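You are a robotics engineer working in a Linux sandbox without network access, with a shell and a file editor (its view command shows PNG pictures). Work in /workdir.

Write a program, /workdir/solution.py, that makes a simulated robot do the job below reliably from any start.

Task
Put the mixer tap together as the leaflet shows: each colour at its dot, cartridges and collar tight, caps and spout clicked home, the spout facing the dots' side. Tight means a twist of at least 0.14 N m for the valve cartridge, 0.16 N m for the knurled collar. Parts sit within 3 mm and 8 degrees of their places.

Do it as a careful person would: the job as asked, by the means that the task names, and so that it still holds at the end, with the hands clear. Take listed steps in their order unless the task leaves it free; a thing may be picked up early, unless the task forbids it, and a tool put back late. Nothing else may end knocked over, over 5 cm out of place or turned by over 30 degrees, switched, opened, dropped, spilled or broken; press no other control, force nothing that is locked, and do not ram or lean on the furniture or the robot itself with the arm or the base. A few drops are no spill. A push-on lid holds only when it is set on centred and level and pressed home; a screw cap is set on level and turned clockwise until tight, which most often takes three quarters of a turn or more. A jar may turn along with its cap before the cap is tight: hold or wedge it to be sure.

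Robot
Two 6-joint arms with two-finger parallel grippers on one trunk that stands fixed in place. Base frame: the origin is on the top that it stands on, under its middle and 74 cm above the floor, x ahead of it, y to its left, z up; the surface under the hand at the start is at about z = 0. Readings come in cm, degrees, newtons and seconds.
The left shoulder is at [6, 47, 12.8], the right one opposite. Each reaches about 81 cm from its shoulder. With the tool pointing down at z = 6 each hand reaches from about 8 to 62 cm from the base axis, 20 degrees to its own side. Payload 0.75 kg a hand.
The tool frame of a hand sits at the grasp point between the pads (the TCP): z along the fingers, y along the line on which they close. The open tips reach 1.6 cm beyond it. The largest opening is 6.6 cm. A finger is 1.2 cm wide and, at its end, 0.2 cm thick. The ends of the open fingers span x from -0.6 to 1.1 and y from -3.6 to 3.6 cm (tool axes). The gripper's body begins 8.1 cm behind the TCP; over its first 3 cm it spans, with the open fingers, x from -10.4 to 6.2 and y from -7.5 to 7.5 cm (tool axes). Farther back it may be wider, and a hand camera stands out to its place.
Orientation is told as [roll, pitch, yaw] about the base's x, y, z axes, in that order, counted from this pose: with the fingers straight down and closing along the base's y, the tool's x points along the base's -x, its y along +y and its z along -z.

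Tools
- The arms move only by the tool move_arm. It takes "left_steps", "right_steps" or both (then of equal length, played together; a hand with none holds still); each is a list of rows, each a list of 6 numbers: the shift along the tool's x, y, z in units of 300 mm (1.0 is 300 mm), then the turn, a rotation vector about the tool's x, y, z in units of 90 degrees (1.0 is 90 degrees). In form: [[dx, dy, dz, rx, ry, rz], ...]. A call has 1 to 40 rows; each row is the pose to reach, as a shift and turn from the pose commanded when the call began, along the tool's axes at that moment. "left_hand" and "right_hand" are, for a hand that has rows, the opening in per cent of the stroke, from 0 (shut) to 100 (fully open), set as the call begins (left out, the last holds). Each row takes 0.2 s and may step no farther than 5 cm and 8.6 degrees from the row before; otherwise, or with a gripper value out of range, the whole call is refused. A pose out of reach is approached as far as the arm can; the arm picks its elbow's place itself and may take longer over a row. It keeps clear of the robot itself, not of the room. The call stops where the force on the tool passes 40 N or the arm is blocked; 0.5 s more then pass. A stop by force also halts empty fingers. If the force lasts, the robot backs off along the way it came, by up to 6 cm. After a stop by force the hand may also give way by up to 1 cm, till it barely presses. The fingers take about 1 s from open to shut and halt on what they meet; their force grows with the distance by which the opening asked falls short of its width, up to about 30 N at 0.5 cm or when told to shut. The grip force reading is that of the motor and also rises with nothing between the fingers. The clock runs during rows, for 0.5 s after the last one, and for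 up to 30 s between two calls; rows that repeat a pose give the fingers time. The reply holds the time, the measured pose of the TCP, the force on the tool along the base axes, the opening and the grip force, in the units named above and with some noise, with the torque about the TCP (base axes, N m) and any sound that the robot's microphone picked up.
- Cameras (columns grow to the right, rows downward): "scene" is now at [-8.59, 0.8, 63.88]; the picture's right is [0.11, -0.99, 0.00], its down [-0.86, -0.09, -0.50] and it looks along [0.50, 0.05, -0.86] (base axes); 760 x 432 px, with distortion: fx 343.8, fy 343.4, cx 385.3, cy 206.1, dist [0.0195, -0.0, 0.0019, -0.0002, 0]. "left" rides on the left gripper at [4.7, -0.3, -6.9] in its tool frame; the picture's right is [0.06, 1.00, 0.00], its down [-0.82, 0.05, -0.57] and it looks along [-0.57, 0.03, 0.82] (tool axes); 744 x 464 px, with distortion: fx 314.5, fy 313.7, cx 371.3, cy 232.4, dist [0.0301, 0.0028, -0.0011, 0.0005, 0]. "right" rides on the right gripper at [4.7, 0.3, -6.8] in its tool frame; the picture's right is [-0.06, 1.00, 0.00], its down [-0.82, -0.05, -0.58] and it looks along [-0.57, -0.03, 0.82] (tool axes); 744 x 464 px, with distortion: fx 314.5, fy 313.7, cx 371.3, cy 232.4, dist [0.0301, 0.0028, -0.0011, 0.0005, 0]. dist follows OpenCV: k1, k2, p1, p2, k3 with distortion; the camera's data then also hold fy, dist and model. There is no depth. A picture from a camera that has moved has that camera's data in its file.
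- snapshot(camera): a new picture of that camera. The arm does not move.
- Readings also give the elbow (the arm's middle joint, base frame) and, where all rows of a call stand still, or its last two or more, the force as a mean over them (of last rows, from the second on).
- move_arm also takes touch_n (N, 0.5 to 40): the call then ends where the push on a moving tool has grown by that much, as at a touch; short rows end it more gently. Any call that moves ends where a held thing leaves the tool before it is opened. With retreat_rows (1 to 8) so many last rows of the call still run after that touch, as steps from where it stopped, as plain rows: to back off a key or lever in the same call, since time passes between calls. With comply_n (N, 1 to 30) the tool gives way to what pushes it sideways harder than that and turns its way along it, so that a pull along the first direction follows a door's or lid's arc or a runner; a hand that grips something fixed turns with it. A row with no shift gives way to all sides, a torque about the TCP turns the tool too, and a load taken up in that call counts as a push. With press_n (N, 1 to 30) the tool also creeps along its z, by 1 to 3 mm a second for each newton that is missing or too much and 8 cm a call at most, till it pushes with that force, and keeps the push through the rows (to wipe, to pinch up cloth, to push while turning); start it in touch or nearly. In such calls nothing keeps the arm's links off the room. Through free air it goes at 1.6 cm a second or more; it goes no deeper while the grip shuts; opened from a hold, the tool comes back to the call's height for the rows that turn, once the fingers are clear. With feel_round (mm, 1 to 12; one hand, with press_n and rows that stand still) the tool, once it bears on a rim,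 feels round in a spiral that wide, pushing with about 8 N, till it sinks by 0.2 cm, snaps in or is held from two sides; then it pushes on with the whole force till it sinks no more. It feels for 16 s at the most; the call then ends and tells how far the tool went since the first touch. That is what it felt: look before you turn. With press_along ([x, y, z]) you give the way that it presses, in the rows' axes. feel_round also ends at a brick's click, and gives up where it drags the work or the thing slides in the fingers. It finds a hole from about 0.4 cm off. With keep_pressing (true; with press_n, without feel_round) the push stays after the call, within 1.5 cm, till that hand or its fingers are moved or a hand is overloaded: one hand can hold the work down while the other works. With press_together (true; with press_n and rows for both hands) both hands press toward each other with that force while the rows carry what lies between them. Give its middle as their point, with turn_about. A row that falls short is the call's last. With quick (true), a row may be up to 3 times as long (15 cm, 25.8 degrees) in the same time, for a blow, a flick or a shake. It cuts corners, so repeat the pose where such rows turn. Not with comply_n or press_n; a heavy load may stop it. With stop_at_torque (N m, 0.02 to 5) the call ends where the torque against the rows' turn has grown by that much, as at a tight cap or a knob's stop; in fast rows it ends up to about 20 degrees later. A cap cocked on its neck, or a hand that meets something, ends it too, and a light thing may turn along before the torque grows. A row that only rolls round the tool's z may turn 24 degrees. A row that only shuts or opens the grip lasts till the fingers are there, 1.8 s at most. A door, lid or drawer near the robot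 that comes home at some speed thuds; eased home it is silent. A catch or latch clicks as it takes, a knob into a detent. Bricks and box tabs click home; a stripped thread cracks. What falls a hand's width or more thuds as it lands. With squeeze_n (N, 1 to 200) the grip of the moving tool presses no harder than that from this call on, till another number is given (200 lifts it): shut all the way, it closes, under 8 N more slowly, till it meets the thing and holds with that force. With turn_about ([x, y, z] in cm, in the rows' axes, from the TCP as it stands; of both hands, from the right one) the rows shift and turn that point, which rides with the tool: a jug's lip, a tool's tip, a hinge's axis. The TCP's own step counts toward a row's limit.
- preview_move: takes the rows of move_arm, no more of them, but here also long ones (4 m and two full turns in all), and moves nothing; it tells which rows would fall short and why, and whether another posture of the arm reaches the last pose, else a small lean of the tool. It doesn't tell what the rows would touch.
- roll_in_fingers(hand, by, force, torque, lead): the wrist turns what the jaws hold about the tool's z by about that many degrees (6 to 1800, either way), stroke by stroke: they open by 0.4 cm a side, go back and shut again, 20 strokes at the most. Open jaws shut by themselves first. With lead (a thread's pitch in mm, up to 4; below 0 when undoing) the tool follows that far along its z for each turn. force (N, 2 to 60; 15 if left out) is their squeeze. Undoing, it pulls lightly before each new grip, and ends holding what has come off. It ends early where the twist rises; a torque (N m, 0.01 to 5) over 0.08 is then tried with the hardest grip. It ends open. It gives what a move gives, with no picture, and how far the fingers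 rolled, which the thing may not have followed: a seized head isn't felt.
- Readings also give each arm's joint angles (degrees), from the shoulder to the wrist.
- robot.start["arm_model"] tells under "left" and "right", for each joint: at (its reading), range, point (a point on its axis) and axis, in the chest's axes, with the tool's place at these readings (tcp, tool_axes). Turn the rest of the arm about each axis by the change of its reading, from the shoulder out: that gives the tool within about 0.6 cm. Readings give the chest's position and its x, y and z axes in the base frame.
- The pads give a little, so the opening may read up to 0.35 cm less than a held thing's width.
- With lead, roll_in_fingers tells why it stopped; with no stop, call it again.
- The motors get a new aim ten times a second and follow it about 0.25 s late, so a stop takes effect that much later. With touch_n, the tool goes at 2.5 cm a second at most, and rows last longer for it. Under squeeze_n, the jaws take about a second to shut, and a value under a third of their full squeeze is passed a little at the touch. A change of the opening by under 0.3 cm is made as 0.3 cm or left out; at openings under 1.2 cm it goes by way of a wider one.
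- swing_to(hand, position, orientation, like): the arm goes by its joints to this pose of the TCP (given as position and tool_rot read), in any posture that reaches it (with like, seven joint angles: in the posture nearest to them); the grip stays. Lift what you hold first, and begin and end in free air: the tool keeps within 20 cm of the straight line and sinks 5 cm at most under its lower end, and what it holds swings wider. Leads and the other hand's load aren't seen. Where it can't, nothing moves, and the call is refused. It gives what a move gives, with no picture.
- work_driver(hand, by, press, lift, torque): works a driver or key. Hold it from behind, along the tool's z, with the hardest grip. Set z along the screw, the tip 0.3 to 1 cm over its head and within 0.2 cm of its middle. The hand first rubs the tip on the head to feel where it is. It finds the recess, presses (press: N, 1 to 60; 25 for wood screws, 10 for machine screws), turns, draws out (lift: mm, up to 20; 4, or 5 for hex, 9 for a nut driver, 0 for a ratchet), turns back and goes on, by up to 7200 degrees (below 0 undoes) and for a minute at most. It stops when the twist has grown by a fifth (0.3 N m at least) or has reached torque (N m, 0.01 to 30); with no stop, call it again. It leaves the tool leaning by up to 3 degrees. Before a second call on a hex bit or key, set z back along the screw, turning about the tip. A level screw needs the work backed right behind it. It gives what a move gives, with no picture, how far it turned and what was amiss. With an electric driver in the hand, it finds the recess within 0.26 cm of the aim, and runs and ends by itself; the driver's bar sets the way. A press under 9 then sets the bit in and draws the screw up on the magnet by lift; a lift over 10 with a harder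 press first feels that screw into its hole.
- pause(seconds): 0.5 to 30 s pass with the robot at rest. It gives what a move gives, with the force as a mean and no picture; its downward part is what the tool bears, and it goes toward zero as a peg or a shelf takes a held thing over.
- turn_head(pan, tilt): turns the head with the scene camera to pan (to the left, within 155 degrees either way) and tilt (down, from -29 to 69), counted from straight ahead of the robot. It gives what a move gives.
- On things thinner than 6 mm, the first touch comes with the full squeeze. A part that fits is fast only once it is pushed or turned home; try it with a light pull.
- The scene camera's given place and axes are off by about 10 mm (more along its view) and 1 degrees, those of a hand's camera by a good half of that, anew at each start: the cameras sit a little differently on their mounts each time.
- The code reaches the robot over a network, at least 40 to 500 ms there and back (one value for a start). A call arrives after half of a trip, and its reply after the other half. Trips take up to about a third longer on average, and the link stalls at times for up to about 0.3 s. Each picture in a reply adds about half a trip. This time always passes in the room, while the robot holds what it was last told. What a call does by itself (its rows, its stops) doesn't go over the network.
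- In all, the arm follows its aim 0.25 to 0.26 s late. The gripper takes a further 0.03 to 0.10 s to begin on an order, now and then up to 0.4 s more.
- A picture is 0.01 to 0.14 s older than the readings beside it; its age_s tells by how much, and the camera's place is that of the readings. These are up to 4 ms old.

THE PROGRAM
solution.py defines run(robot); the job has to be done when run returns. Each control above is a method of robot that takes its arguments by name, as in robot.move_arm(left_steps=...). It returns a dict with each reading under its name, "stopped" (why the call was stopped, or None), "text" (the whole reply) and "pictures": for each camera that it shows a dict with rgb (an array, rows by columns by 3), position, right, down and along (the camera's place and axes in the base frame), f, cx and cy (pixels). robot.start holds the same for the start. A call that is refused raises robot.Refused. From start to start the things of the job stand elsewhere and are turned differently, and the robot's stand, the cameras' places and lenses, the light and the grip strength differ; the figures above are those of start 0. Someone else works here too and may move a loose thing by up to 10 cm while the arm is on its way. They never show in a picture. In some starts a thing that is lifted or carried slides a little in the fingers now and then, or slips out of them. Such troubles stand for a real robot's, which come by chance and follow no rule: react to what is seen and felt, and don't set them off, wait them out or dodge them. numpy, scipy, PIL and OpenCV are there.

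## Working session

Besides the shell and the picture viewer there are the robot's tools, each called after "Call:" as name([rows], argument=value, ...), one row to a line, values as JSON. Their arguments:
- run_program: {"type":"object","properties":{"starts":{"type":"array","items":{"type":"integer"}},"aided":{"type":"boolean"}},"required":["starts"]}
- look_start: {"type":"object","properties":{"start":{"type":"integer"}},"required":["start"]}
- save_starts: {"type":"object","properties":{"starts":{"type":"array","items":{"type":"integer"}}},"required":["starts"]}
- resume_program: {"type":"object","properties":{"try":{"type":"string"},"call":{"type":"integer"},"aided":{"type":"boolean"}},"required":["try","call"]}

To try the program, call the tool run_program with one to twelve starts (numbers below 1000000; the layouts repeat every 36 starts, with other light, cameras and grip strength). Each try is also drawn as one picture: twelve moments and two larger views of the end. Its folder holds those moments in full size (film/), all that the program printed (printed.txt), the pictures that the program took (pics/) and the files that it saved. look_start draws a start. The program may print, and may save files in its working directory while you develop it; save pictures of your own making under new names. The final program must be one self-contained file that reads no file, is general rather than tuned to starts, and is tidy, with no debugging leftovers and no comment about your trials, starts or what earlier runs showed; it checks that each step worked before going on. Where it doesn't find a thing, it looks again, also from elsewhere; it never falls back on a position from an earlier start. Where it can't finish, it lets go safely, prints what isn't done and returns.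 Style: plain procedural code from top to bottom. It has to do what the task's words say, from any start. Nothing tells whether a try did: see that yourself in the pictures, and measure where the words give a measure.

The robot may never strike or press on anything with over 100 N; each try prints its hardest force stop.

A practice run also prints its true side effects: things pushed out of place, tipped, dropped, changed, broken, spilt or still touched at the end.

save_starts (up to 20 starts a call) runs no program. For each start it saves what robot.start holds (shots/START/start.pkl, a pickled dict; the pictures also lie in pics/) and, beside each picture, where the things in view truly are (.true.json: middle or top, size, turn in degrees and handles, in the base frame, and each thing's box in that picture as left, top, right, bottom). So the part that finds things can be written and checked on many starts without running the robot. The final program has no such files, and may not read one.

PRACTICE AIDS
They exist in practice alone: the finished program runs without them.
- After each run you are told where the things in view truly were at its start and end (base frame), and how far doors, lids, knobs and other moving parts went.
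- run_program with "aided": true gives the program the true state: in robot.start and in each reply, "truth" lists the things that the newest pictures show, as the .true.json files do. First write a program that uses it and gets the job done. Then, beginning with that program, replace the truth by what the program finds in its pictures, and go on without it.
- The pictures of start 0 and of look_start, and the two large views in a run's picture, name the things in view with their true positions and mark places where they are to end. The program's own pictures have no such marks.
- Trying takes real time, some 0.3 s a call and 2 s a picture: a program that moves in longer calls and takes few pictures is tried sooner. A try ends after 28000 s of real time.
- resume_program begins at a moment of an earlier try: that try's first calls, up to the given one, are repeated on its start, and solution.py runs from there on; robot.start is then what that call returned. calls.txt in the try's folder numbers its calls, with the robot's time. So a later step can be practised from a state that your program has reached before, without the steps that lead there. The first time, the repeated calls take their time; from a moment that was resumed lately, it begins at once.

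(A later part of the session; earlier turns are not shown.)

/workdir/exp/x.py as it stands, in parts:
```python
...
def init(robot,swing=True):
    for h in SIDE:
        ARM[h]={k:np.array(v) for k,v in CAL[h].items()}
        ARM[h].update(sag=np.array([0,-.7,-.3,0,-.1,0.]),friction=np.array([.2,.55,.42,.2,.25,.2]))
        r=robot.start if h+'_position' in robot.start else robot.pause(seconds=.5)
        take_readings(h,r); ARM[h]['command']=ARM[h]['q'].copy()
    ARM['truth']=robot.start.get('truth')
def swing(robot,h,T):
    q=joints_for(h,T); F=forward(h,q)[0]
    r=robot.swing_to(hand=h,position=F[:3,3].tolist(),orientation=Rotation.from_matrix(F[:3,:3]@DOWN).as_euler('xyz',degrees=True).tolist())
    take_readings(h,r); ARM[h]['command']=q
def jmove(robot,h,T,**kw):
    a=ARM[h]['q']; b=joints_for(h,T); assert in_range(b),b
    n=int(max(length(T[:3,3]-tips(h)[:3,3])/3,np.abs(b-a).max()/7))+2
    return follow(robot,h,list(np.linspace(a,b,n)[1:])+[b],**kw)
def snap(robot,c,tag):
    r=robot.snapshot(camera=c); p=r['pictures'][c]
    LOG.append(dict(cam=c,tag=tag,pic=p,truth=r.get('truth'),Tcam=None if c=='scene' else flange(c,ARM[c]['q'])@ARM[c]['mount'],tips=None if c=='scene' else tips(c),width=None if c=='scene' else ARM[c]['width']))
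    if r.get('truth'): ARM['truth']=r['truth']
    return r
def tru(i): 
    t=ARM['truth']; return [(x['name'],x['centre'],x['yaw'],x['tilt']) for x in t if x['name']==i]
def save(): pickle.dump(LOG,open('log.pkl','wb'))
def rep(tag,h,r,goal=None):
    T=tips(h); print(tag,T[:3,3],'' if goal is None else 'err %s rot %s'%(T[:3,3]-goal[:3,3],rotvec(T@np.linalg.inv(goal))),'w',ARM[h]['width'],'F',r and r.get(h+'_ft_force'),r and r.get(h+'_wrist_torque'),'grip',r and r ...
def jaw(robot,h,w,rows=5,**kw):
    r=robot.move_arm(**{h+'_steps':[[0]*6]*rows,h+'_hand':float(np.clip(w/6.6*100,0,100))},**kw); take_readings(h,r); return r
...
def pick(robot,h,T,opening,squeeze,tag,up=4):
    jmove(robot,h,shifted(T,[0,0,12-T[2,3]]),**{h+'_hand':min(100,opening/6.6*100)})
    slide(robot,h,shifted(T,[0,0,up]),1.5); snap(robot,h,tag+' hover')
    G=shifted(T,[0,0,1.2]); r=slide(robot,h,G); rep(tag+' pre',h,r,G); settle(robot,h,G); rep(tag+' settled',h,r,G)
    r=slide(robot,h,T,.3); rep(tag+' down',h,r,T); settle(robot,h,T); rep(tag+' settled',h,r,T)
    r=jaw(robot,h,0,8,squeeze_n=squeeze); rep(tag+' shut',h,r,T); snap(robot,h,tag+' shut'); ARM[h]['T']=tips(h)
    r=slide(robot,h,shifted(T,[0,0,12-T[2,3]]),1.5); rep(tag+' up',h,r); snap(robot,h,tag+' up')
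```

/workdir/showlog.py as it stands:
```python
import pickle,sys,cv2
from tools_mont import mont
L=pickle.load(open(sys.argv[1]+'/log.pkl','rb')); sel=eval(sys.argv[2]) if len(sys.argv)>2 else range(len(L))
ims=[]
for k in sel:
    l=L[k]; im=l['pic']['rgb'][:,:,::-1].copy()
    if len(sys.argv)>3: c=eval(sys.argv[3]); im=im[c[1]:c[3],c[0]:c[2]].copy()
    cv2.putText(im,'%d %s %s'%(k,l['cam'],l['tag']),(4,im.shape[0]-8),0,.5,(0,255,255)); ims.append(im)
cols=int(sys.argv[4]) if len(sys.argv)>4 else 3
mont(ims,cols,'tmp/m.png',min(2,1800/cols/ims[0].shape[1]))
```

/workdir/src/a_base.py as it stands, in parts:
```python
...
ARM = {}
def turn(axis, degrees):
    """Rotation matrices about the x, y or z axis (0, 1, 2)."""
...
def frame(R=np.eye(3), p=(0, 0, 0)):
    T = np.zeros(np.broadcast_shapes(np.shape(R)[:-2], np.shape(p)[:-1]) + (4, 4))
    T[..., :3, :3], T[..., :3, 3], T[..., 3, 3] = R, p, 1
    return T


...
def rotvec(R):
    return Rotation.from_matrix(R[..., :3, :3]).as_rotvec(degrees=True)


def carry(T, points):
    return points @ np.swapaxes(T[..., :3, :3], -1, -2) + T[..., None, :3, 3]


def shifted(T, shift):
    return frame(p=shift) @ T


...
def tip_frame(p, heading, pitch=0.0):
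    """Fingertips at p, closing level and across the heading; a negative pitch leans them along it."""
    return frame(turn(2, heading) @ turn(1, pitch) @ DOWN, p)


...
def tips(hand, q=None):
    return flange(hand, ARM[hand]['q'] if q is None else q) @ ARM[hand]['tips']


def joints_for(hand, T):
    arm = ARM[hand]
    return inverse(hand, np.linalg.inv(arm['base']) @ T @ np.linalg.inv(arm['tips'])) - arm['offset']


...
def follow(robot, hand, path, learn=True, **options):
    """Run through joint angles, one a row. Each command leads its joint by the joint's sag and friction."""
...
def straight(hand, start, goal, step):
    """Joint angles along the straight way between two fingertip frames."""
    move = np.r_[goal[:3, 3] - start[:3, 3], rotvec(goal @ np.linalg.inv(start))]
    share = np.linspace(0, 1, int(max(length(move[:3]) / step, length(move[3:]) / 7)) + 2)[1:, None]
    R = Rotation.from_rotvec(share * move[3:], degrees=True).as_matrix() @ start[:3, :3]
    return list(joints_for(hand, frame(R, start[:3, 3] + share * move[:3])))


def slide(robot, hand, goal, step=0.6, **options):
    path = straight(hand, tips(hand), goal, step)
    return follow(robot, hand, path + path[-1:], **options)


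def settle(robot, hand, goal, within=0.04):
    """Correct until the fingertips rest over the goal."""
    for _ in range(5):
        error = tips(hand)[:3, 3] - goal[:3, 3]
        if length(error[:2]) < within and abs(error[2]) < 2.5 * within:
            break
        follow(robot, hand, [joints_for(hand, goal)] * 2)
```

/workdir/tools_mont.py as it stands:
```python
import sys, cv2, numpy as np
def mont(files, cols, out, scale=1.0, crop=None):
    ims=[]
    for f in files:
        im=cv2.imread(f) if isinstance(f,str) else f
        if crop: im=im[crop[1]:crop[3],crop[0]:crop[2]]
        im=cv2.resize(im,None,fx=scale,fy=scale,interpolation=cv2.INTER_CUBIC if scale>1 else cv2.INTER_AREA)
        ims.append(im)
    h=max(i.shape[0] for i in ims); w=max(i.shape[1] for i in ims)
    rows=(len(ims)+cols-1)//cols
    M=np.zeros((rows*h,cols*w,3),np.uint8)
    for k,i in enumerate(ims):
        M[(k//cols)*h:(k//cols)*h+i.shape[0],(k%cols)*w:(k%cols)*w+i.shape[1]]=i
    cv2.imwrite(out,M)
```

View /workdir/tmp/m.png

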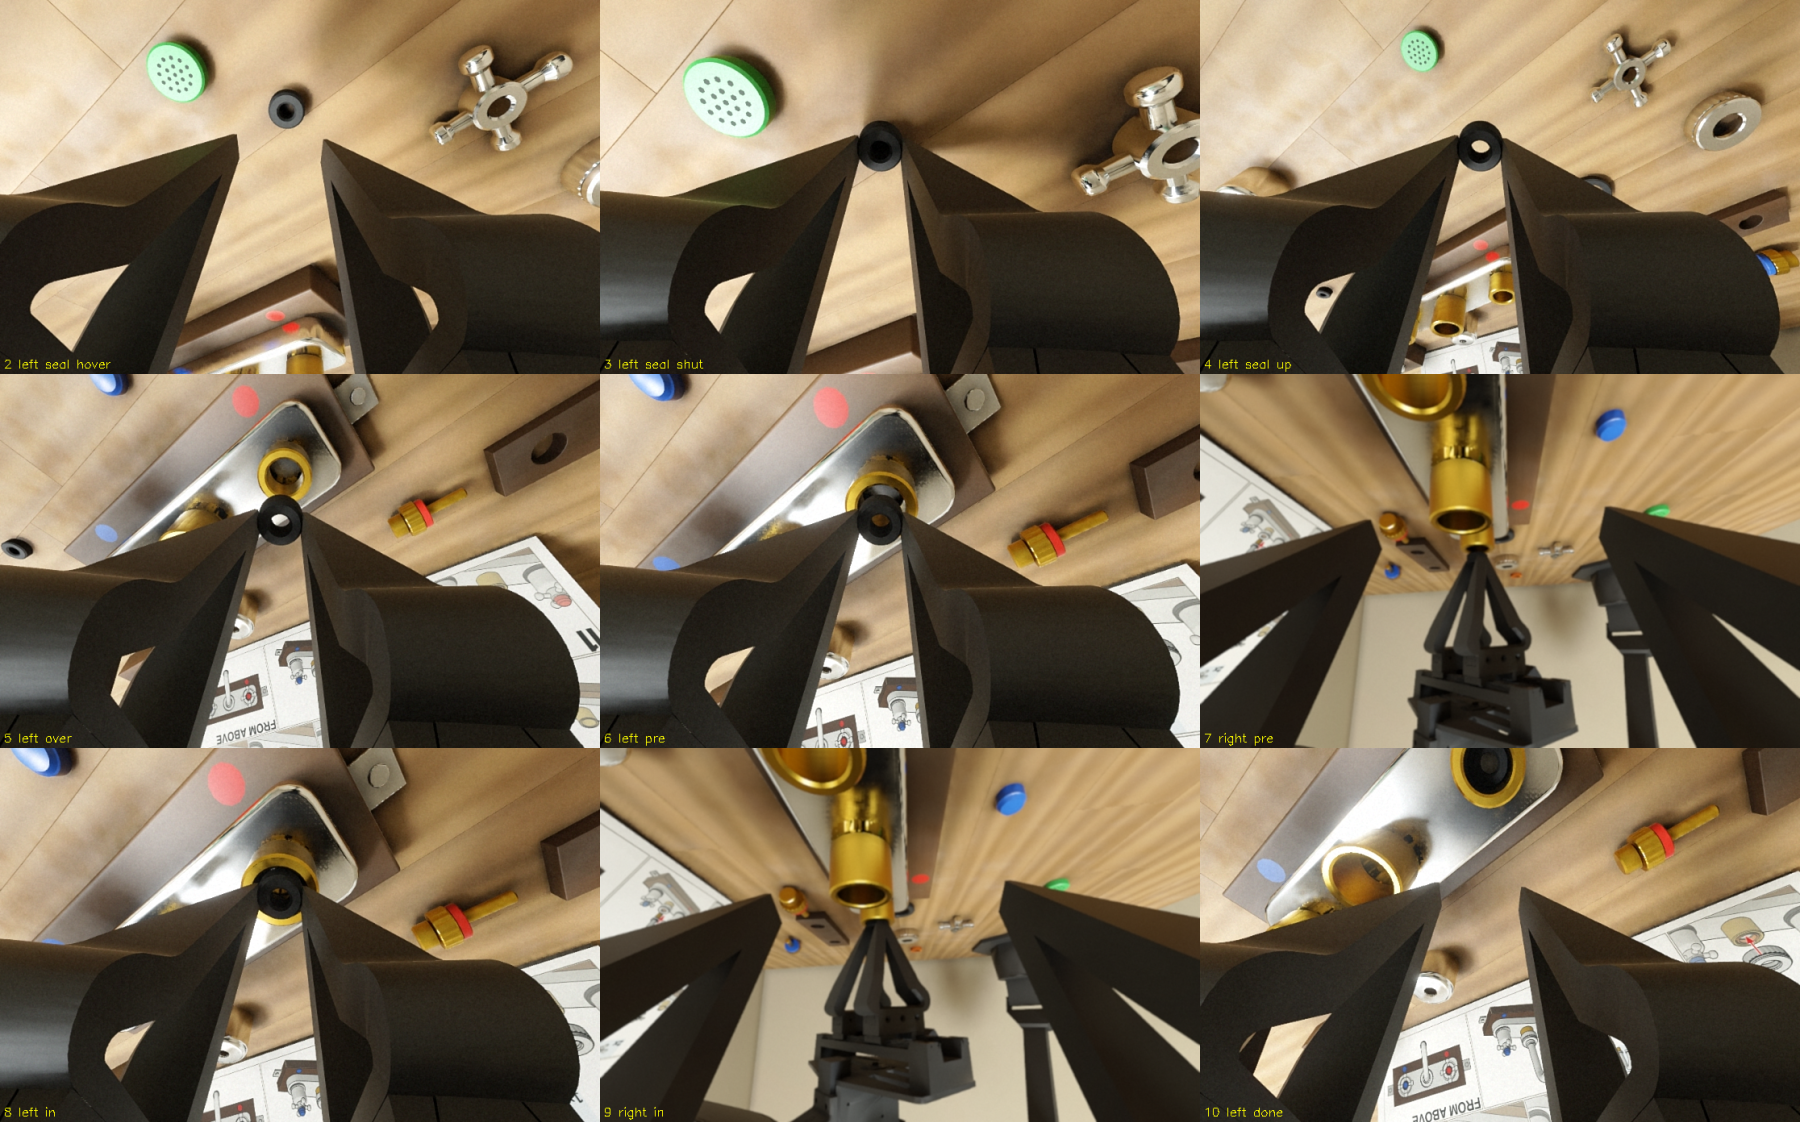

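```bash
cd /workdir
tail -3 runs/011_start0/calls.txt; cat >> exp/x.py <<'E'
def lying(c,yaw):
    a=turn(2,yaw)[:,0]; return frame(turn(2,yaw)@turn(1,90),np.array([c[0],c[1],1.35])-2.9*a)
def place_frame(X,P,heading):
    T=frame(p=P)@np.linalg.inv(X); y=T[:3,1]; a=np.degrees(np.arctan2(y[1],y[0]))-90
    return frame(turn(2,heading-a),P)@np.linalg.inv(X)
E
cat > exp/m2.py <<'E'
def run(robot):
    init(robot); h='left'
    swing(robot,'right',tip_frame([27,-12,16],45,0))
    swing(robot,'left',tip_frame([37,14,16],-60))
    C=lying([44.5,16.8],87); T=tip_frame(carry(C,np.array([[0,0,2.0]]))[0],-93,-45)@frame(p=[0,0,.25])
    pick(robot,h,T,4.2,20,'cart'); X=np.linalg.inv(ARM[h]['T'])@C; print(tru('valve cartridge'))
    P=np.array([34.5,10.54,6.4])
    for a in range(-180,180,30): print(a,joints_for(h,place_frame(X,P,a)))
    G=place_frame(X,P,-150)
    jmove(robot,h,tip_frame([38,18,16],-120,0))
    jmove(robot,h,shifted(G,[0,0,4])); snap(robot,h,'over'); print(tru('valve cartridge'))
    A=shifted(G,[0,0,.4]); r=slide(robot,h,A); settle(robot,h,A); rep('set',h,r,A); snap(robot,h,'pre'); print(tru('valve cartridge'))
    for z in (.2,0,-.2,-.4,-.6,-.8,-1,-1.2):
        A=shifted(G,[0,0,z]); r=follow(robot,h,[joints_for(h,A)]*2,learn=False); rep('z%g'%z,h,r,A)
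        if r['left_ft_force'][2]>6: break
    snap(robot,h,'in'); print(tru('valve cartridge'))
    r=jaw(robot,h,3.8); rep('open',h,r,A); snap(robot,h,'open'); print(tru('valve cartridge'))
    slide(robot,h,tips(h)@frame(p=[0,0,-4])); slide(robot,h,shifted(tips(h),[0,0,5]),1.5)
    jmove(robot,h,tip_frame(P+[0,0,8],-52)); snap(robot,h,'top'); print(tru('valve cartridge'))
    save()
E
cat src/a_base.py exp/cal0.py exp/x.py exp/m2.py > solution.py
```

```text
49 78.8 s move_arm
50 81.7 s move_arm
51 82.1 s snapshot
```

Call:
resume_program(try="011_start0", call=51, aided=true)

```text
start 0: the program ran to its end; ended at 148 s after 40 calls; force stops 3, the hardest at 47 N; side effects: none; picture: runs/012_start0/film.png
truly, at the start (base frame, cm): seat seal middle [18.2, 21.3, 0.4], turned 157.0 degrees; base ring middle [32.9, 22.3, 0.4], turned 90.0 degrees; valve shroud middle [44.1, -3.7, 1.7], turned -103.0 degrees; cross handle middle [23.8, 29.4, 0.8], turned 92.0 degrees; seat seal middle [26.8, -14.3, 0.4], turned -156.0 degrees; base ring middle [16.7, -35.6, 0.4], turned -61.0 degrees; valve shroud middle [13.2, -2.5, 1.7], turned 75.0 degrees; cross handle middle [11.0, -12.7, 0.8], turned 168.0 degrees; flow strainer middle [13.9, 18.3, 0.4], turned -99.0 degrees; spout bush middle [48.9, -38.7, 0.7], turned -160.0 degrees; spout seal middle [29.9, 47.1, 0.4], turned -31.0 degrees; valve cartridge middle [44.5, 16.8, 1.4], turned 87.0 degrees; index cap middle [34.5, -28.8, 0.6], turned -41.0 degrees; valve cartridge middle [52.7, 33.7, 1.4], turned -101.0 degrees; index cap middle [24.6, 4.2, 0.6], turned -70.0 degrees; knurled collar middle [31.9, 33.9, 0.9], turned -108.0 degrees
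truly, at the end (base frame, cm): base ring middle [32.9, 22.3, 0.4], turned 90.0 degrees; valve shroud middle [44.1, -3.7, 1.7], turned -103.0 degrees; cross handle middle [23.8, 29.4, 0.8], turned 92.0 degrees; seat seal middle [26.8, -14.3, 0.4], turned -156.0 degrees; base ring middle [16.7, -35.6, 0.4], turned -61.0 degrees; valve shroud middle [13.2, -2.5, 1.7], turned 75.0 degrees; cross handle middle [11.0, -12.7, 0.8], turned 168.0 degrees; flow strainer middle [13.9, 18.3, 0.4], turned -99.0 degrees; spout bush middle [48.9, -38.7, 0.7], turned -160.0 degrees; spout seal middle [29.9, 47.1, 0.4], turned -31.0 degrees; valve cartridge middle [34.5, 10.5, 8.6], turned -128.0 degrees; index cap middle [34.5, -28.8, 0.6], turned -41.0 degrees; valve cartridge middle [52.7, 33.7, 1.4], turned -101.0 degrees; index cap middle [24.6, 4.2, 0.6], turned -70.0 degrees; knurled collar middle [31.9, 33.9, 0.9], turned -108.0 degrees; tap spout middle [45.0, -23.4, 7.7], turned 0.0 degrees
4.22 F [-2.8, 1.0, 2.1] [0.06, -0.15, 0.06] grip 0.0 
cart down [44.44 15.69  1.29] err [-0.   -0.03  0.12] rot [-0.15 -0.16  0.1 ] w 4.22 F [1.4, -0.4, 2.4] [0.0, 0.14, -0.18] grip 0.0 
cart settled [44.45 15.75  1.19] err [0.01 0.02 0.02] rot [-0.15  0.05 -0.11] w 4.22 F [1.4, -0.4, 2.4] [0.0, 0.14, -0.18] grip 0.0 
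cart shut [44.54 15.75  1.27] err [0.09 0.03 0.1 ] rot [-0.16  0.06  0.19] w 2.6 F [1.1, -0.9, 0.1] [0.05, 0.1, -0.15] grip 17.1 
cart up [44.38 15.78 11.78]  w 2.58 F [-0.2, 0.1, -5.1] [-0.06, -0.13, 0.14] grip 17.6 
[('valve cartridge', [44.6, 16.8, 11.9], -3.0, 90), ('valve cartridge', [52.7, 33.7, 1.4], -101.0, 90)]
-180 [ 71.25  16.78 107.   -57.95  54.19 -74.26]
-150 [ 71.96  29.94  85.26 -47.47  80.15 -62.56]
-120 [ 68.2   44.78  58.54 -38.38 105.16 -51.17]
-90 [ 62.07  69.12  11.21 -33.01 137.23 -42.2 ]
-60 [ 54.86  69.46  11.21 -10.46 144.44  -8.28]
-30 [ 47.45  69.31  11.21  15.91 142.31  29.09]
0 [ 40.66  53.17  42.45  27.89 118.73  48.6 ]
30 [35.53 36.98 72.56 36.75 93.35 61.04]
60 [33.7  22.94 96.83 46.65 68.08 72.41]
90 [ 37.73  11.06 115.46  57.3   40.86  86.  ]
120 [ 49.37   4.42 124.89  47.22  10.88 124.56]
150 [ 63.4    6.88 121.6  -65.86  25.32 -92.66]
[('valve cartridge', [34.4, 10.0, 13.4], -144.0, 1), ('valve cartridge', [52.7, 33.7, 1.4], -101.0, 90)]
set [34.63 10.45  8.75] err [ 0.02 -0.05  0.1 ] rot [-0.12  0.02 -0.04] w 2.58 F [-1.0, -1.2, 2.1] [0.16, 0.06, 0.16] grip 17.3 
[('valve cartridge', [34.5, 10.2, 9.9], -145.0, 0), ('valve cartridge', [52.7, 33.7, 1.4], -101.0, 90)]
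z0.2 [34.65 10.44  8.44] err [ 0.04 -0.06 -0.01] rot [-0.07  0.05 -0.05] w 2.58 F [0.4, -0.2, 2.3] [0.13, 0.03, 0.15] grip 17.4 
z0 [34.67 10.45  8.18] err [ 0.06 -0.05 -0.08] rot [-0.   -0.04  0.07] w 2.58 F [0.2, -2.0, 1.5] [0.13, 0.07, 0.15] grip 17.1 
z-0.2 [34.65 10.47  8.16] err [ 0.04 -0.03  0.11] rot [-0.18 -0.52 -0.14] w 2.58 F [2.3, -7.5, -2.4] [0.08, -0.02, 0.08] grip 17.1 
z-0.4 [34.65 10.47  8.16] err [ 0.04 -0.03  0.3 ] rot [-0.23 -0.44 -0.14] w 2.58 F [-2.0, 0.8, 6.3] [0.16, -0.01, 0.17] grip 17.2 
[('valve cartridge', [34.5, 10.1, 9.3], -145.0, 1), ('valve cartridge', [52.7, 33.7, 1.4], -101.0, 90)]
open [34.63 10.53  7.91] err [0.02 0.03 0.05] rot [-0.17 -0.16  0.18] w 3.77 F [-1.9, 4.2, 0.5] [0.11, -0.03, 0.03] grip 0.1 
[('valve cartridge', [34.7, 11.2, 8.7], -133.0, 18), ('valve cartridge', [52.7, 33.7, 1.4], -101.0, 90)]
[('valve cartridge', [34.5, 10.5, 8.6], -128.0, 0), ('valve cartridge', [52.7, 33.7, 1.4], -101.0, 90)]
```

```bash
cd /workdir && head -8 runs/012_start0/printed.txt; python showlog.py runs/012_start0
```

```text
cart pre [44.38 15.8   2.21] err [-0.06  0.08 -0.16] rot [0.2  0.07 0.04] w 4.22 F [-2.8, 1.0, 2.1] [0.06, -0.15, 0.06] grip 0.0 
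cart settled [44.47 15.79  2.4 ] err [0.02 0.06 0.03] rot [-0.2   0.    0.21] w 4.22 F [-2.8, 1.0, 2.1] [0.06, -0.15, 0.06] grip 0.0 
cart down [44.44 15.69  1.29] err [-0.   -0.03  0.12] rot [-0.15 -0.16  0.1 ] w 4.22 F [1.4, -0.4, 2.4] [0.0, 0.14, -0.18] grip 0.0 
cart settled [44.45 15.75  1.19] err [0.01 0.02 0.02] rot [-0.15  0.05 -0.11] w 4.22 F [1.4, -0.4, 2.4] [0.0, 0.14, -0.18] grip 0.0 
cart shut [44.54 15.75  1.27] err [0.09 0.03 0.1 ] rot [-0.16  0.06  0.19] w 2.6 F [1.1, -0.9, 0.1] [0.05, 0.1, -0.15] grip 17.1 
cart up [44.38 15.78 11.78]  w 2.58 F [-0.2, 0.1, -5.1] [-0.06, -0.13, 0.14] grip 17.6 
[('valve cartridge', [44.6, 16.8, 11.9], -3.0, 90), ('valve cartridge', [52.7, 33.7, 1.4], -101.0, 90)]
-180 [ 71.25  16.78 107.   -57.95  54.19 -74.26]
```

View /workdir/tmp/m.png

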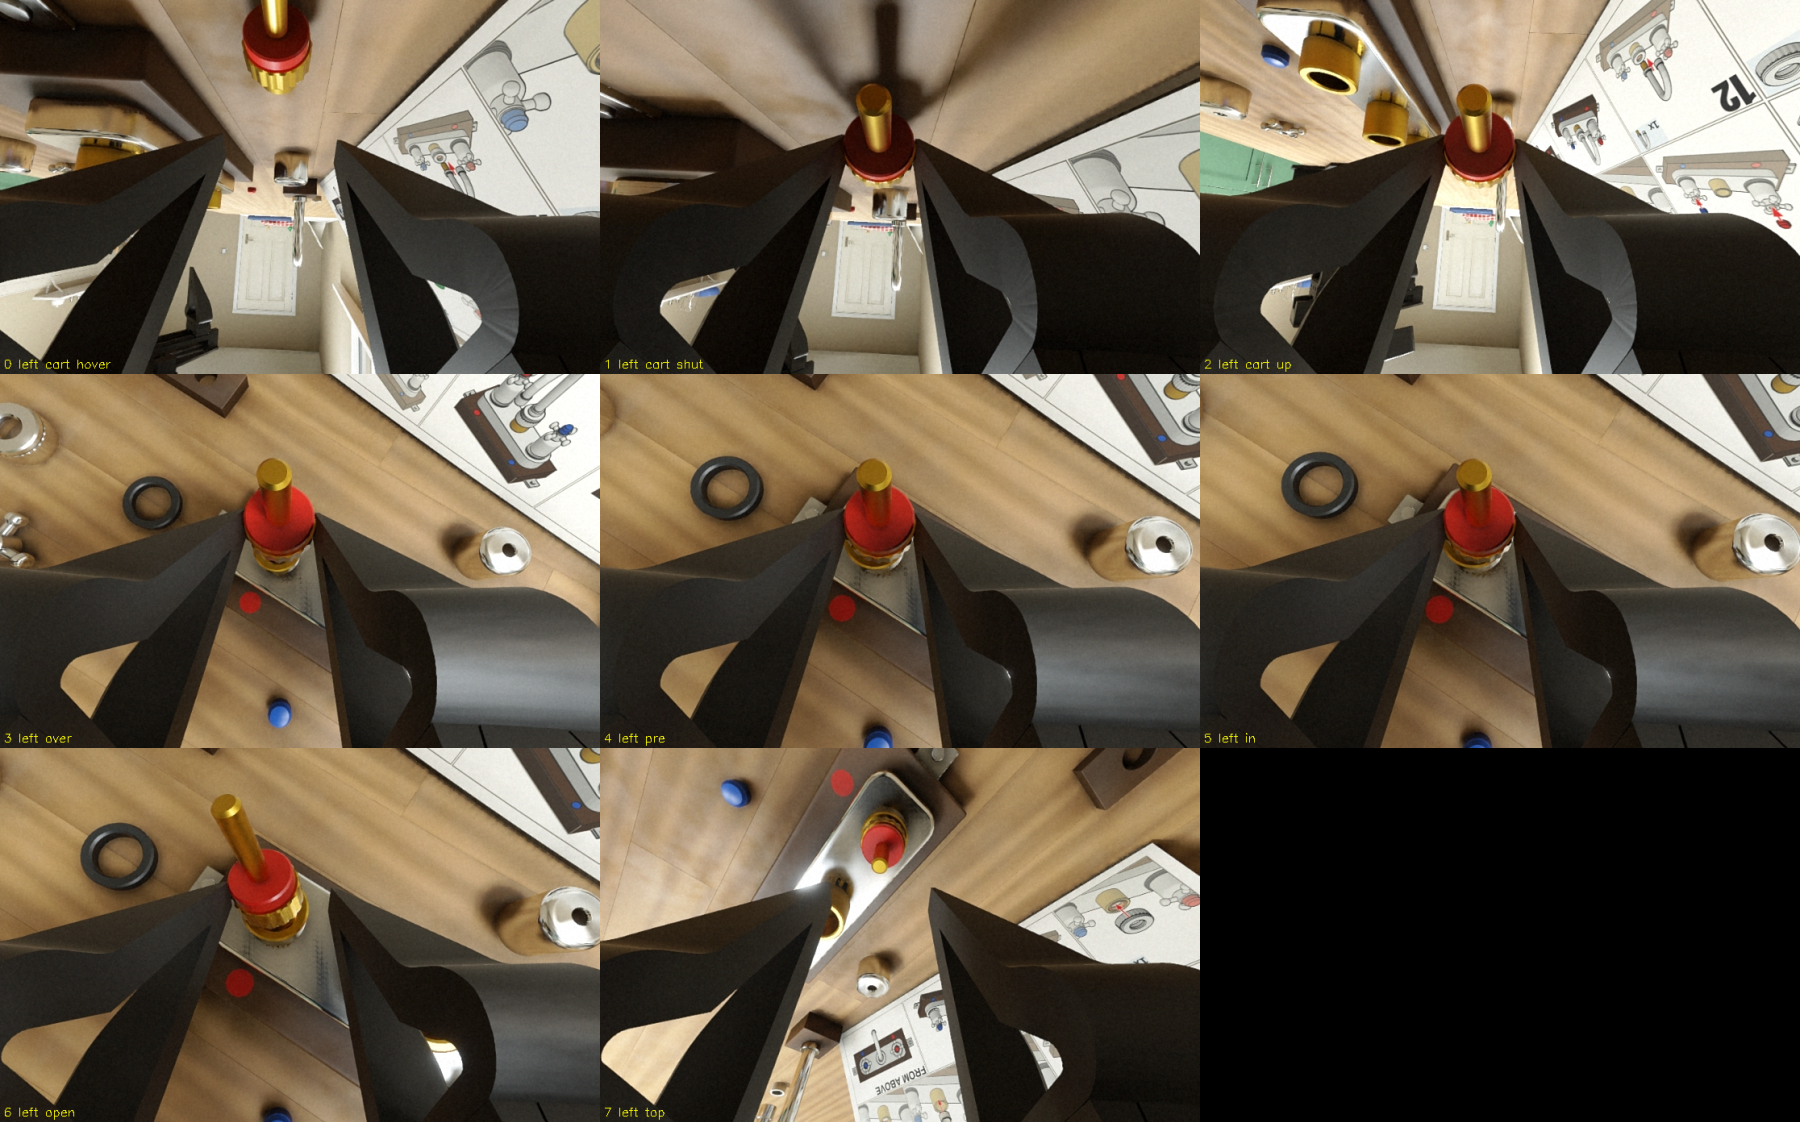

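```bash
cd /workdir && tail -1 runs/012_start0/calls.txt; cat > exp/m3.py <<'E'
def run(robot):
    init(robot); h='left'
    P=np.array([34.5,10.54,7.1])
    def at(a,z=0): return tip_frame(P+[0,0,z],a)@frame(p=[.2,0,0])
    jmove(robot,h,at(30,7),left_hand=60); a=100; jmove(robot,h,at(a,7))
    r=slide(robot,h,at(a,1)); settle(robot,h,at(a,1)); r=slide(robot,h,at(a),.3); settle(robot,h,at(a))
    r=jaw(robot,h,0,8,squeeze_n=20); rep('shut',h,r,at(a)); snap(robot,h,'shut'); print(tru('valve cartridge')[0])
    z=0; tot=0
    for k in range(40):
        a-=20; tot+=20; z=tips(h)[2,3]-P[2]-.15
        r=follow(robot,h,straight(h,tips(h),at(a,z),1),learn=False); T=tips(h)
        print(tot,T[:3,3]-at(a)[:3,3],rotvec(T@np.linalg.inv(at(a))),r['left_ft_force'],r['left_wrist_torque'],ARM[h]['width'],[l for l in r['text'].split('\n') if not l.startswith(('left','right','time','chest','head','stops'))])
        if k%3==2: snap(robot,h,'s%d'%tot); print(tru('valve cartridge')[0])
        if abs(r['left_wrist_torque'][2])>.45: break
        if a<-190:
            jaw(robot,h,3.8); a=100; z=tips(h)[2,3]-P[2]; follow(robot,h,straight(h,tips(h),at(-100,z),1)+straight(h,at(-100,z),at(0,z),1)+straight(h,at(0,z),at(a,z),1)); settle(robot,h,at(a,z)); jaw(robot,h,0,8)
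    r=jaw(robot,h,3.8); slide(robot,h,shifted(tips(h),[0,0,7]),1.5); snap(robot,h,'top'); print(tru('valve cartridge')[0])
    save()
E
cat src/a_base.py exp/cal0.py exp/x.py exp/m3.py > solution.py
```

```text
91 147.6 s snapshot
```

Call:
resume_program(try="012_start0", call=91, aided=true)

```text
start 0: the program ran to its end; ended at 283 s after 83 calls; force stops 0; side effects: none; picture: runs/013_start0/film.png
truly, at the start (base frame, cm): seat seal middle [18.2, 21.3, 0.4], turned 157.0 degrees; base ring middle [32.9, 22.3, 0.4], turned 90.0 degrees; valve shroud middle [44.1, -3.7, 1.7], turned -103.0 degrees; cross handle middle [23.8, 29.4, 0.8], turned 92.0 degrees; seat seal middle [26.8, -14.3, 0.4], turned -156.0 degrees; base ring middle [16.7, -35.6, 0.4], turned -61.0 degrees; valve shroud middle [13.2, -2.5, 1.7], turned 75.0 degrees; cross handle middle [11.0, -12.7, 0.8], turned 168.0 degrees; flow strainer middle [13.9, 18.3, 0.4], turned -99.0 degrees; spout bush middle [48.9, -38.7, 0.7], turned -160.0 degrees; spout seal middle [29.9, 47.1, 0.4], turned -31.0 degrees; valve cartridge middle [44.5, 16.8, 1.4], turned 87.0 degrees; index cap middle [34.5, -28.8, 0.6], turned -41.0 degrees; valve cartridge middle [52.7, 33.7, 1.4], turned -101.0 degrees; index cap middle [24.6, 4.2, 0.6], turned -70.0 degrees; knurled collar middle [31.9, 33.9, 0.9], turned -108.0 degrees
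truly, at the end (base frame, cm): base ring middle [32.9, 22.3, 0.4], turned 90.0 degrees; valve shroud middle [44.1, -3.7, 1.7], turned -103.0 degrees; cross handle middle [23.8, 29.4, 0.8], turned 92.0 degrees; seat seal middle [26.8, -14.3, 0.4], turned -156.0 degrees; base ring middle [16.7, -35.6, 0.4], turned -61.0 degrees; valve shroud middle [13.2, -2.5, 1.7], turned 75.0 degrees; cross handle middle [11.0, -12.7, 0.8], turned 168.0 degrees; flow strainer middle [13.9, 18.3, 0.4], turned -99.0 degrees; spout bush middle [48.9, -38.7, 0.7], turned -160.0 degrees; spout seal middle [29.9, 47.1, 0.4], turned -31.0 degrees; valve cartridge middle [34.5, 10.5, 8.3], turned 159.0 degrees; index cap middle [34.5, -28.8, 0.6], turned -41.0 degrees; valve cartridge middle [52.7, 33.7, 1.4], turned -101.0 degrees; index cap middle [24.6, 4.2, 0.6], turned -70.0 degrees; knurled collar middle [31.9, 33.9, 0.9], turned -108.0 degrees; tap spout middle [45.0, -23.4, 7.7], turned 0.0 degrees
-0.29] [-0.13 -0.21  0.45] [1.1, -1.3, 8.1] [0.25, 0.14, 0.05] 2.6 []
360 [ 0.04  0.01 -0.27] [-0.09 -0.05  0.57] [-5.7, 6.6, -0.8] [-0.27, -0.27, 0.01] 2.6 []
('valve cartridge', [34.5, 10.5, 8.4], -124.0, 0)
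380 [-0.    0.01 -0.28] [ 0.   -0.    0.68] [-6.3, 7.4, 1.3] [-0.16, -0.04, 0.02] 2.6 []
400 [-0.06  0.02 -0.29] [-0.14 -0.03  0.49] [-5.8, 6.2, 0.9] [0.23, -0.09, 0.0] 2.6 []
420 [-0.08  0.04 -0.3 ] [ 0.06 -0.08  0.48] [-6.1, 7.3, 0.5] [-0.16, -0.15, 0.01] 2.6 []
('valve cartridge', [34.5, 10.5, 8.4], 176.0, 0)
440 [-0.12  0.06 -0.28] [ 0.01 -0.01  0.45] [-7.6, 8.6, 2.2] [0.11, -0.2, 0.01] 2.6 []
460 [-0.14  0.09 -0.28] [0.12 0.11 0.62] [-6.5, 9.1, 0.9] [0.0, -0.27, 0.03] 2.6 []
480 [-0.1   0.12 -0.34] [0.19 0.2  0.61] [-8.3, 10.9, 2.0] [-0.08, -0.19, 0.02] 2.6 []
('valve cartridge', [34.5, 10.5, 8.4], 116.0, 0)
500 [-0.09  0.16 -0.35] [0.34 0.18 0.71] [-7.0, 10.2, 5.3] [-0.07, -0.01, 0.05] 2.6 []
520 [-0.08  0.19 -0.35] [0.43 0.24 0.44] [-0.3, 0.5, 10.7] [0.25, 0.03, 0.03] 2.6 []
540 [-0.05  0.22 -0.37] [0.38 0.25 0.47] [-1.6, 1.7, 13.0] [0.33, 0.08, 0.04] 2.6 []
('valve cartridge', [34.5, 10.5, 8.4], 56.0, 0)
560 [-0.04  0.24 -0.38] [0.41 0.18 0.49] [-3.4, 5.8, 10.8] [-0.08, -0.12, 0.03] 2.6 []
580 [ 0.    0.23 -0.39] [0.5  0.11 0.49] [-0.1, 1.2, 11.2] [0.34, 0.09, 0.03] 2.6 []
600 [ 0.05  0.21 -0.38] [0.46 0.04 0.78] [0.6, 1.3, 12.4] [0.19, 0.08, 0.05] 2.6 []
('valve cartridge', [34.5, 10.5, 8.3], -4.0, 0)
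620 [ 0.08  0.13 -0.69] [0.23 0.12 0.46] [0.1, 1.4, 3.8] [0.15, -0.03, 0.05] 2.6 []
640 [ 0.07  0.1  -0.7 ] [0.1  0.01 0.68] [0.1, 2.1, 4.7] [0.15, -0.04, 0.06] 2.6 []
660 [ 0.08  0.06 -0.7 ] [-0.03 -0.14  0.3 ] [3.0, -2.1, 7.4] [0.26, 0.13, 0.02] 2.6 []
('valve cartridge', [34.5, 10.5, 8.3], -63.0, 0)
680 [ 0.05  0.03 -0.7 ] [-0.19 -0.1   0.52] [-4.4, 7.8, 3.6] [-0.04, -0.16, 0.01] 2.6 []
700 [ 0.01  0.02 -0.7 ] [-0.04  0.06  0.51] [-1.9, 4.7, 2.4] [0.08, -0.08, -0.02] 2.6 []
720 [-0.02  0.   -0.7 ] [-0.1   0.07  0.6 ] [-5.7, 7.6, 3.3] [-0.01, -0.2, 0.06] 2.6 []
('valve cartridge', [34.5, 10.5, 8.3], -122.0, 0)
740 [-0.08  0.01 -0.7 ] [0.   0.14 0.77] [-3.6, 5.2, 4.1] [0.03, 0.12, 0.09] 2.6 []
760 [-0.1   0.03 -0.7 ] [-0.01  0.14  0.85] [-4.1, 4.9, 4.8] [-0.1, -0.04, 0.08] 2.6 []
780 [-0.11  0.08 -0.7 ] [0.2  0.2  0.93] [-3.6, 5.2, 6.2] [-0.1, 0.01, 0.07] 2.6 []
('valve cartridge', [34.5, 10.5, 8.3], 178.0, 0)
800 [-0.11  0.12 -0.72] [0.36 0.2  1.24] [-0.7, -0.2, 9.5] [0.14, -0.25, 0.15] 2.6 []
('valve cartridge', [34.5, 10.5, 8.3], 159.0, 0)
```

```bash
cd /workdir && head -26 runs/013_start0/printed.txt; tail -1 runs/013_start0/calls.txt; python showlog.py runs/013_start0 '[0,5,13,14]' '(200,0,600,300)' 4
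```

```text
shut [34.61 10.47  7.02] err [ 0.07  0.12 -0.08] rot [ 0.01 -0.01  0.12] w 2.6 F [-0.3, 0.7, 3.3] [-0.12, 0.1, -0.02] grip 17.7 
('valve cartridge', [34.5, 10.5, 8.6], -125.0, 0)
20 [ 0.06  0.09 -0.08] [-0.01 -0.04  0.32] [-1.7, 4.6, 1.1] [0.19, 0.21, 0.04] 2.6 []
40 [ 0.05  0.05 -0.08] [ 0.04 -0.07  0.34] [-3.2, 5.4, 1.0] [0.05, 0.02, 0.03] 2.6 []
60 [ 0.02  0.02 -0.09] [0.12 0.01 0.46] [-2.9, 5.4, 2.0] [0.13, 0.06, 0.04] 2.6 []
('valve cartridge', [34.5, 10.5, 8.6], 175.0, 0)
80 [-0.    0.03 -0.1 ] [ 0.03 -0.1   0.48] [-1.4, 0.7, 4.9] [0.33, 0.08, 0.04] 2.6 []
100 [-0.04  0.04 -0.12] [0.14 0.18 0.27] [-4.9, 6.2, 1.0] [0.05, -0.06, 0.01] 2.6 []
120 [-0.08  0.02 -0.14] [0.1  0.1  0.05] [-0.6, 1.2, 3.9] [0.32, 0.06, 0.02] 2.6 []
('valve cartridge', [34.5, 10.5, 8.5], 115.0, 0)
140 [-0.11  0.04 -0.15] [0.19 0.08 0.03] [-7.8, 10.7, 2.2] [0.04, -0.16, 0.02] 2.6 []
160 [-0.11  0.07 -0.13] [0.29 0.23 0.7 ] [-6.3, 7.5, 3.4] [0.12, -0.08, 0.05] 2.6 []
180 [-0.11  0.11 -0.15] [0.37 0.23 0.19] [-1.9, 2.7, 8.5] [0.2, 0.05, 0.05] 2.6 []
('valve cartridge', [34.5, 10.5, 8.5], 55.0, 0)
200 [-0.11  0.14 -0.18] [0.33 0.26 0.1 ] [-2.3, 3.7, 8.2] [0.12, 0.02, 0.06] 2.6 []
220 [-0.13  0.17 -0.18] [0.48 0.34 0.53] [-1.0, 3.2, 9.8] [0.1, 0.01, 0.04] 2.6 []
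240 [-0.1   0.19 -0.2 ] [0.52 0.39 0.35] [-2.0, 0.9, 11.7] [0.32, 0.2, 0.06] 2.6 []
('valve cartridge', [34.5, 10.5, 8.5], -4.0, 0)
260 [-0.06  0.24 -0.22] [0.36 0.05 0.48] [3.8, -3.5, 2.3] [0.36, 0.21, 0.08] 2.6 []
280 [-0.04  0.21 -0.24] [0.41 0.12 0.68] [-1.6, 3.9, 7.5] [-0.12, -0.06, 0.04] 2.6 []
300 [ 0.01  0.22 -0.24] [0.57 0.09 0.36] [-2.8, 4.2, 7.7] [0.02, -0.16, 0.02] 2.6 []
('valve cartridge', [34.5, 10.5, 8.5], -64.0, 0)
320 [ 0.08  0.06 -0.27] [ 0.1  -0.14  0.73] [-4.4, 6.1, 0.0] [-0.14, -0.18, 0.01] 2.6 []
340 [ 0.05  0.03 -0.29] [-0.13 -0.21  0.45] [1.1, -1.3, 8.1] [0.25, 0.14, 0.05] 2.6 []
360 [ 0.04  0.01 -0.27] [-0.09 -0.05  0.57] [-5.7, 6.6, -0.8] [-0.27, -0.27, 0.01] 2.6 []
('valve cartridge', [34.5, 10.5, 8.4], -124.0, 0)
174 282.4 s snapshot
```

View /workdir/tmp/m.png

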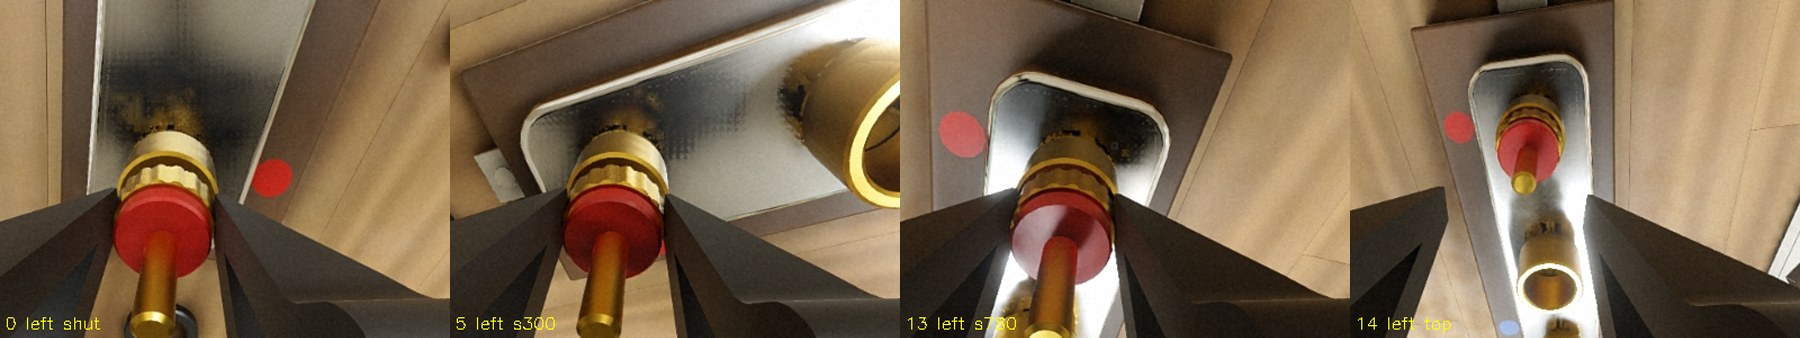

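```bash
cd /workdir && cat > exp/m4.py <<'E'
def run(robot):
    init(robot); h='left'
    P=np.array([34.5,10.6,7.0])
    def at(a,z=0): return tip_frame(P+[0,0,z],a)@frame(p=[.3,0,0])
    jmove(robot,h,at(-10,7),left_hand=60); a=100; jmove(robot,h,at(a,7))
    r=slide(robot,h,at(a,1)); settle(robot,h,at(a,1)); r=slide(robot,h,at(a),.3); settle(robot,h,at(a))
    for sq,n in ((8,6),(15,8),(200,14)):
      r=jaw(robot,h,0,8,squeeze_n=sq); rep('shut',h,r,at(a))
      for k in range(n):
        a-=8
        r=follow(robot,h,straight(h,tips(h),at(a),1),learn=False); T=tips(h); snap(robot,h,'s')
        print(a,rotvec(T@np.linalg.inv(at(a)))[2].round(2),r['left_wrist_torque'][2],r['left_grip_force'],tru('valve cartridge')[0][1:],[l for l in r['text'].split('\n') if not l.startswith(('left','right','time','chest','head','stops'))])
    r=jaw(robot,h,3.8); slide(robot,h,shifted(tips(h),[0,0,7]),1.5); snap(robot,h,'top'); print(tru('valve cartridge')[0])
    save()
E
cat src/a_base.py exp/cal0.py exp/x.py exp/m4.py > solution.py
```

```text
(no output)
```

Call:
resume_program(try="013_start0", call=174, aided=true)

```text
start 0: the program ran to its end; ended at 364 s after 69 calls; force stops 0; side effects: none; picture: runs/014_start0/film.png
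truly, at the start (base frame, cm): seat seal middle [18.2, 21.3, 0.4], turned 157.0 degrees; base ring middle [32.9, 22.3, 0.4], turned 90.0 degrees; valve shroud middle [44.1, -3.7, 1.7], turned -103.0 degrees; cross handle middle [23.8, 29.4, 0.8], turned 92.0 degrees; seat seal middle [26.8, -14.3, 0.4], turned -156.0 degrees; base ring middle [16.7, -35.6, 0.4], turned -61.0 degrees; valve shroud middle [13.2, -2.5, 1.7], turned 75.0 degrees; cross handle middle [11.0, -12.7, 0.8], turned 168.0 degrees; flow strainer middle [13.9, 18.3, 0.4], turned -99.0 degrees; spout bush middle [48.9, -38.7, 0.7], turned -160.0 degrees; spout seal middle [29.9, 47.1, 0.4], turned -31.0 degrees; valve cartridge middle [44.5, 16.8, 1.4], turned 87.0 degrees; index cap middle [34.5, -28.8, 0.6], turned -41.0 degrees; valve cartridge middle [52.7, 33.7, 1.4], turned -101.0 degrees; index cap middle [24.6, 4.2, 0.6], turned -70.0 degrees; knurled collar middle [31.9, 33.9, 0.9], turned -108.0 degrees
truly, at the end (base frame, cm): base ring middle [32.9, 22.3, 0.4], turned 90.0 degrees; valve shroud middle [44.1, -3.7, 1.7], turned -103.0 degrees; cross handle middle [23.8, 29.4, 0.8], turned 92.0 degrees; seat seal middle [26.8, -14.3, 0.4], turned -156.0 degrees; base ring middle [16.7, -35.6, 0.4], turned -61.0 degrees; valve shroud middle [13.2, -2.5, 1.7], turned 75.0 degrees; cross handle middle [11.0, -12.7, 0.8], turned 168.0 degrees; flow strainer middle [13.9, 18.3, 0.4], turned -99.0 degrees; spout bush middle [48.9, -38.7, 0.7], turned -160.0 degrees; spout seal middle [29.9, 47.1, 0.4], turned -31.0 degrees; valve cartridge middle [34.5, 10.5, 8.2], turned -65.0 degrees; index cap middle [34.5, -28.8, 0.6], turned -41.0 degrees; valve cartridge middle [52.7, 33.7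, 1.4], turned -101.0 degrees; index cap middle [24.6, 4.2, 0.6], turned -70.0 degrees; knurled collar middle [31.9, 33.9, 0.9], turned -108.0 degrees; tap spout middle [45.0, -23.4, 7.7], turned 0.0 degrees
shut [34.64 10.28  6.96] err [ 0.09 -0.02 -0.04] rot [ 0.15 -0.18  0.01] w 2.62 F [-2.9, 6.3, 0.2] [-0.14, -0.13, -0.04] grip 6.8 
92 0.41 0.03 7.4 ([34.5, 10.5, 8.3], 151.0, 0) []
84 0.13 0.05 7.3 ([34.5, 10.5, 8.2], 143.0, 0) []
76 -0.16 0.01 7.3 ([34.5, 10.5, 8.2], 134.0, 0) []
68 -0.07 0.02 7.0 ([34.5, 10.5, 8.2], 127.0, 0) []
60 -0.16 -0.01 7.7 ([34.5, 10.5, 8.2], 118.0, 0) []
52 0.15 0.02 7.2 ([34.5, 10.5, 8.2], 111.0, 0) []
shut [34.3  10.28  6.96] err [-0.01 -0.09 -0.04] rot [-0.16  0.06  0.05] w 2.6 F [-2.5, 3.1, 0.6] [-0.22, -0.17, 0.06] grip 14.5 
44 0.16 0.04 14.2 ([34.5, 10.5, 8.2], 103.0, 0) []
36 0.07 0.03 14.8 ([34.5, 10.5, 8.2], 95.0, 0) []
28 0.17 0.01 14.6 ([34.5, 10.5, 8.2], 87.0, 0) []
20 0.38 0.03 14.3 ([34.5, 10.5, 8.2], 79.0, 0) []
12 -0.02 0.03 14.4 ([34.5, 10.5, 8.2], 70.0, 0) []
4 0.27 0.06 14.5 ([34.5, 10.5, 8.2], 63.0, 0) []
-4 0.27 0.08 14.7 ([34.5, 10.5, 8.2], 55.0, 0) []
-12 0.37 0.08 13.8 ([34.5, 10.5, 8.2], 47.0, 0) []
shut [34.06 10.63  6.93] err [-0.14 -0.03 -0.07] rot [0.04 0.08 0.17] w 2.55 F [-0.8, 0.0, -7.9] [-0.03, -0.01, 0.04] grip 29.2 
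-20 -0.04 0.05 29.3 ([34.5, 10.5, 8.2], 38.0, 0) []
-28 0.14 0.04 29.1 ([34.5, 10.5, 8.2], 31.0, 0) []
-36 0.04 0.08 29.2 ([34.5, 10.5, 8.2], 22.0, 0) []
-44 0.23 0.03 29.1 ([34.5, 10.5, 8.2], 15.0, 0) []
-52 0.22 0.01 28.7 ([34.5, 10.5, 8.2], 6.0, 0) []
-60 0.01 0.04 29.2 ([34.5, 10.5, 8.2], -2.0, 0) []
-68 -0.1 0.04 28.9 ([34.5, 10.5, 8.2], -10.0, 0) []
-76 -0.01 0.05 28.6 ([34.5, 10.5, 8.2], -18.0, 0) []
-84 0.3 0.02 29.4 ([34.5, 10.5, 8.2], -25.0, 0) []
-92 0.3 0.03 28.9 ([34.5, 10.5, 8.2], -34.0, 0) []
-100 0.11 0.07 29.4 ([34.5, 10.5, 8.2], -42.0, 0) []
-108 -0.08 0.02 29.4 ([34.5, 10.5, 8.2], -50.0, 0) []
-116 0.03 0.02 28.3 ([34.5, 10.5, 8.2], -58.0, 0) []
-124 0.54 0.03 29.3 ([34.5, 10.5, 8.2], -65.0, 0) []
('valve cartridge', [34.5, 10.5, 8.2], -65.0, 0)
```

```bash
cd /workdir && tail -1 runs/014_start0/calls.txt; sed -i 's/for sq,n in ((8,6),(15,8),(200,14)):/for sq,n in ((12,16),(200,12)):/; s/jmove(robot,h,at(-10,7),left_hand=60)/jmove(robot,h,at(-10,7),left_hand=60)/' exp/m4.py && cat src/a_base.py exp/cal0.py exp/x.py exp/m4.py > solution.py
```

```text
243 363.9 s snapshot
```

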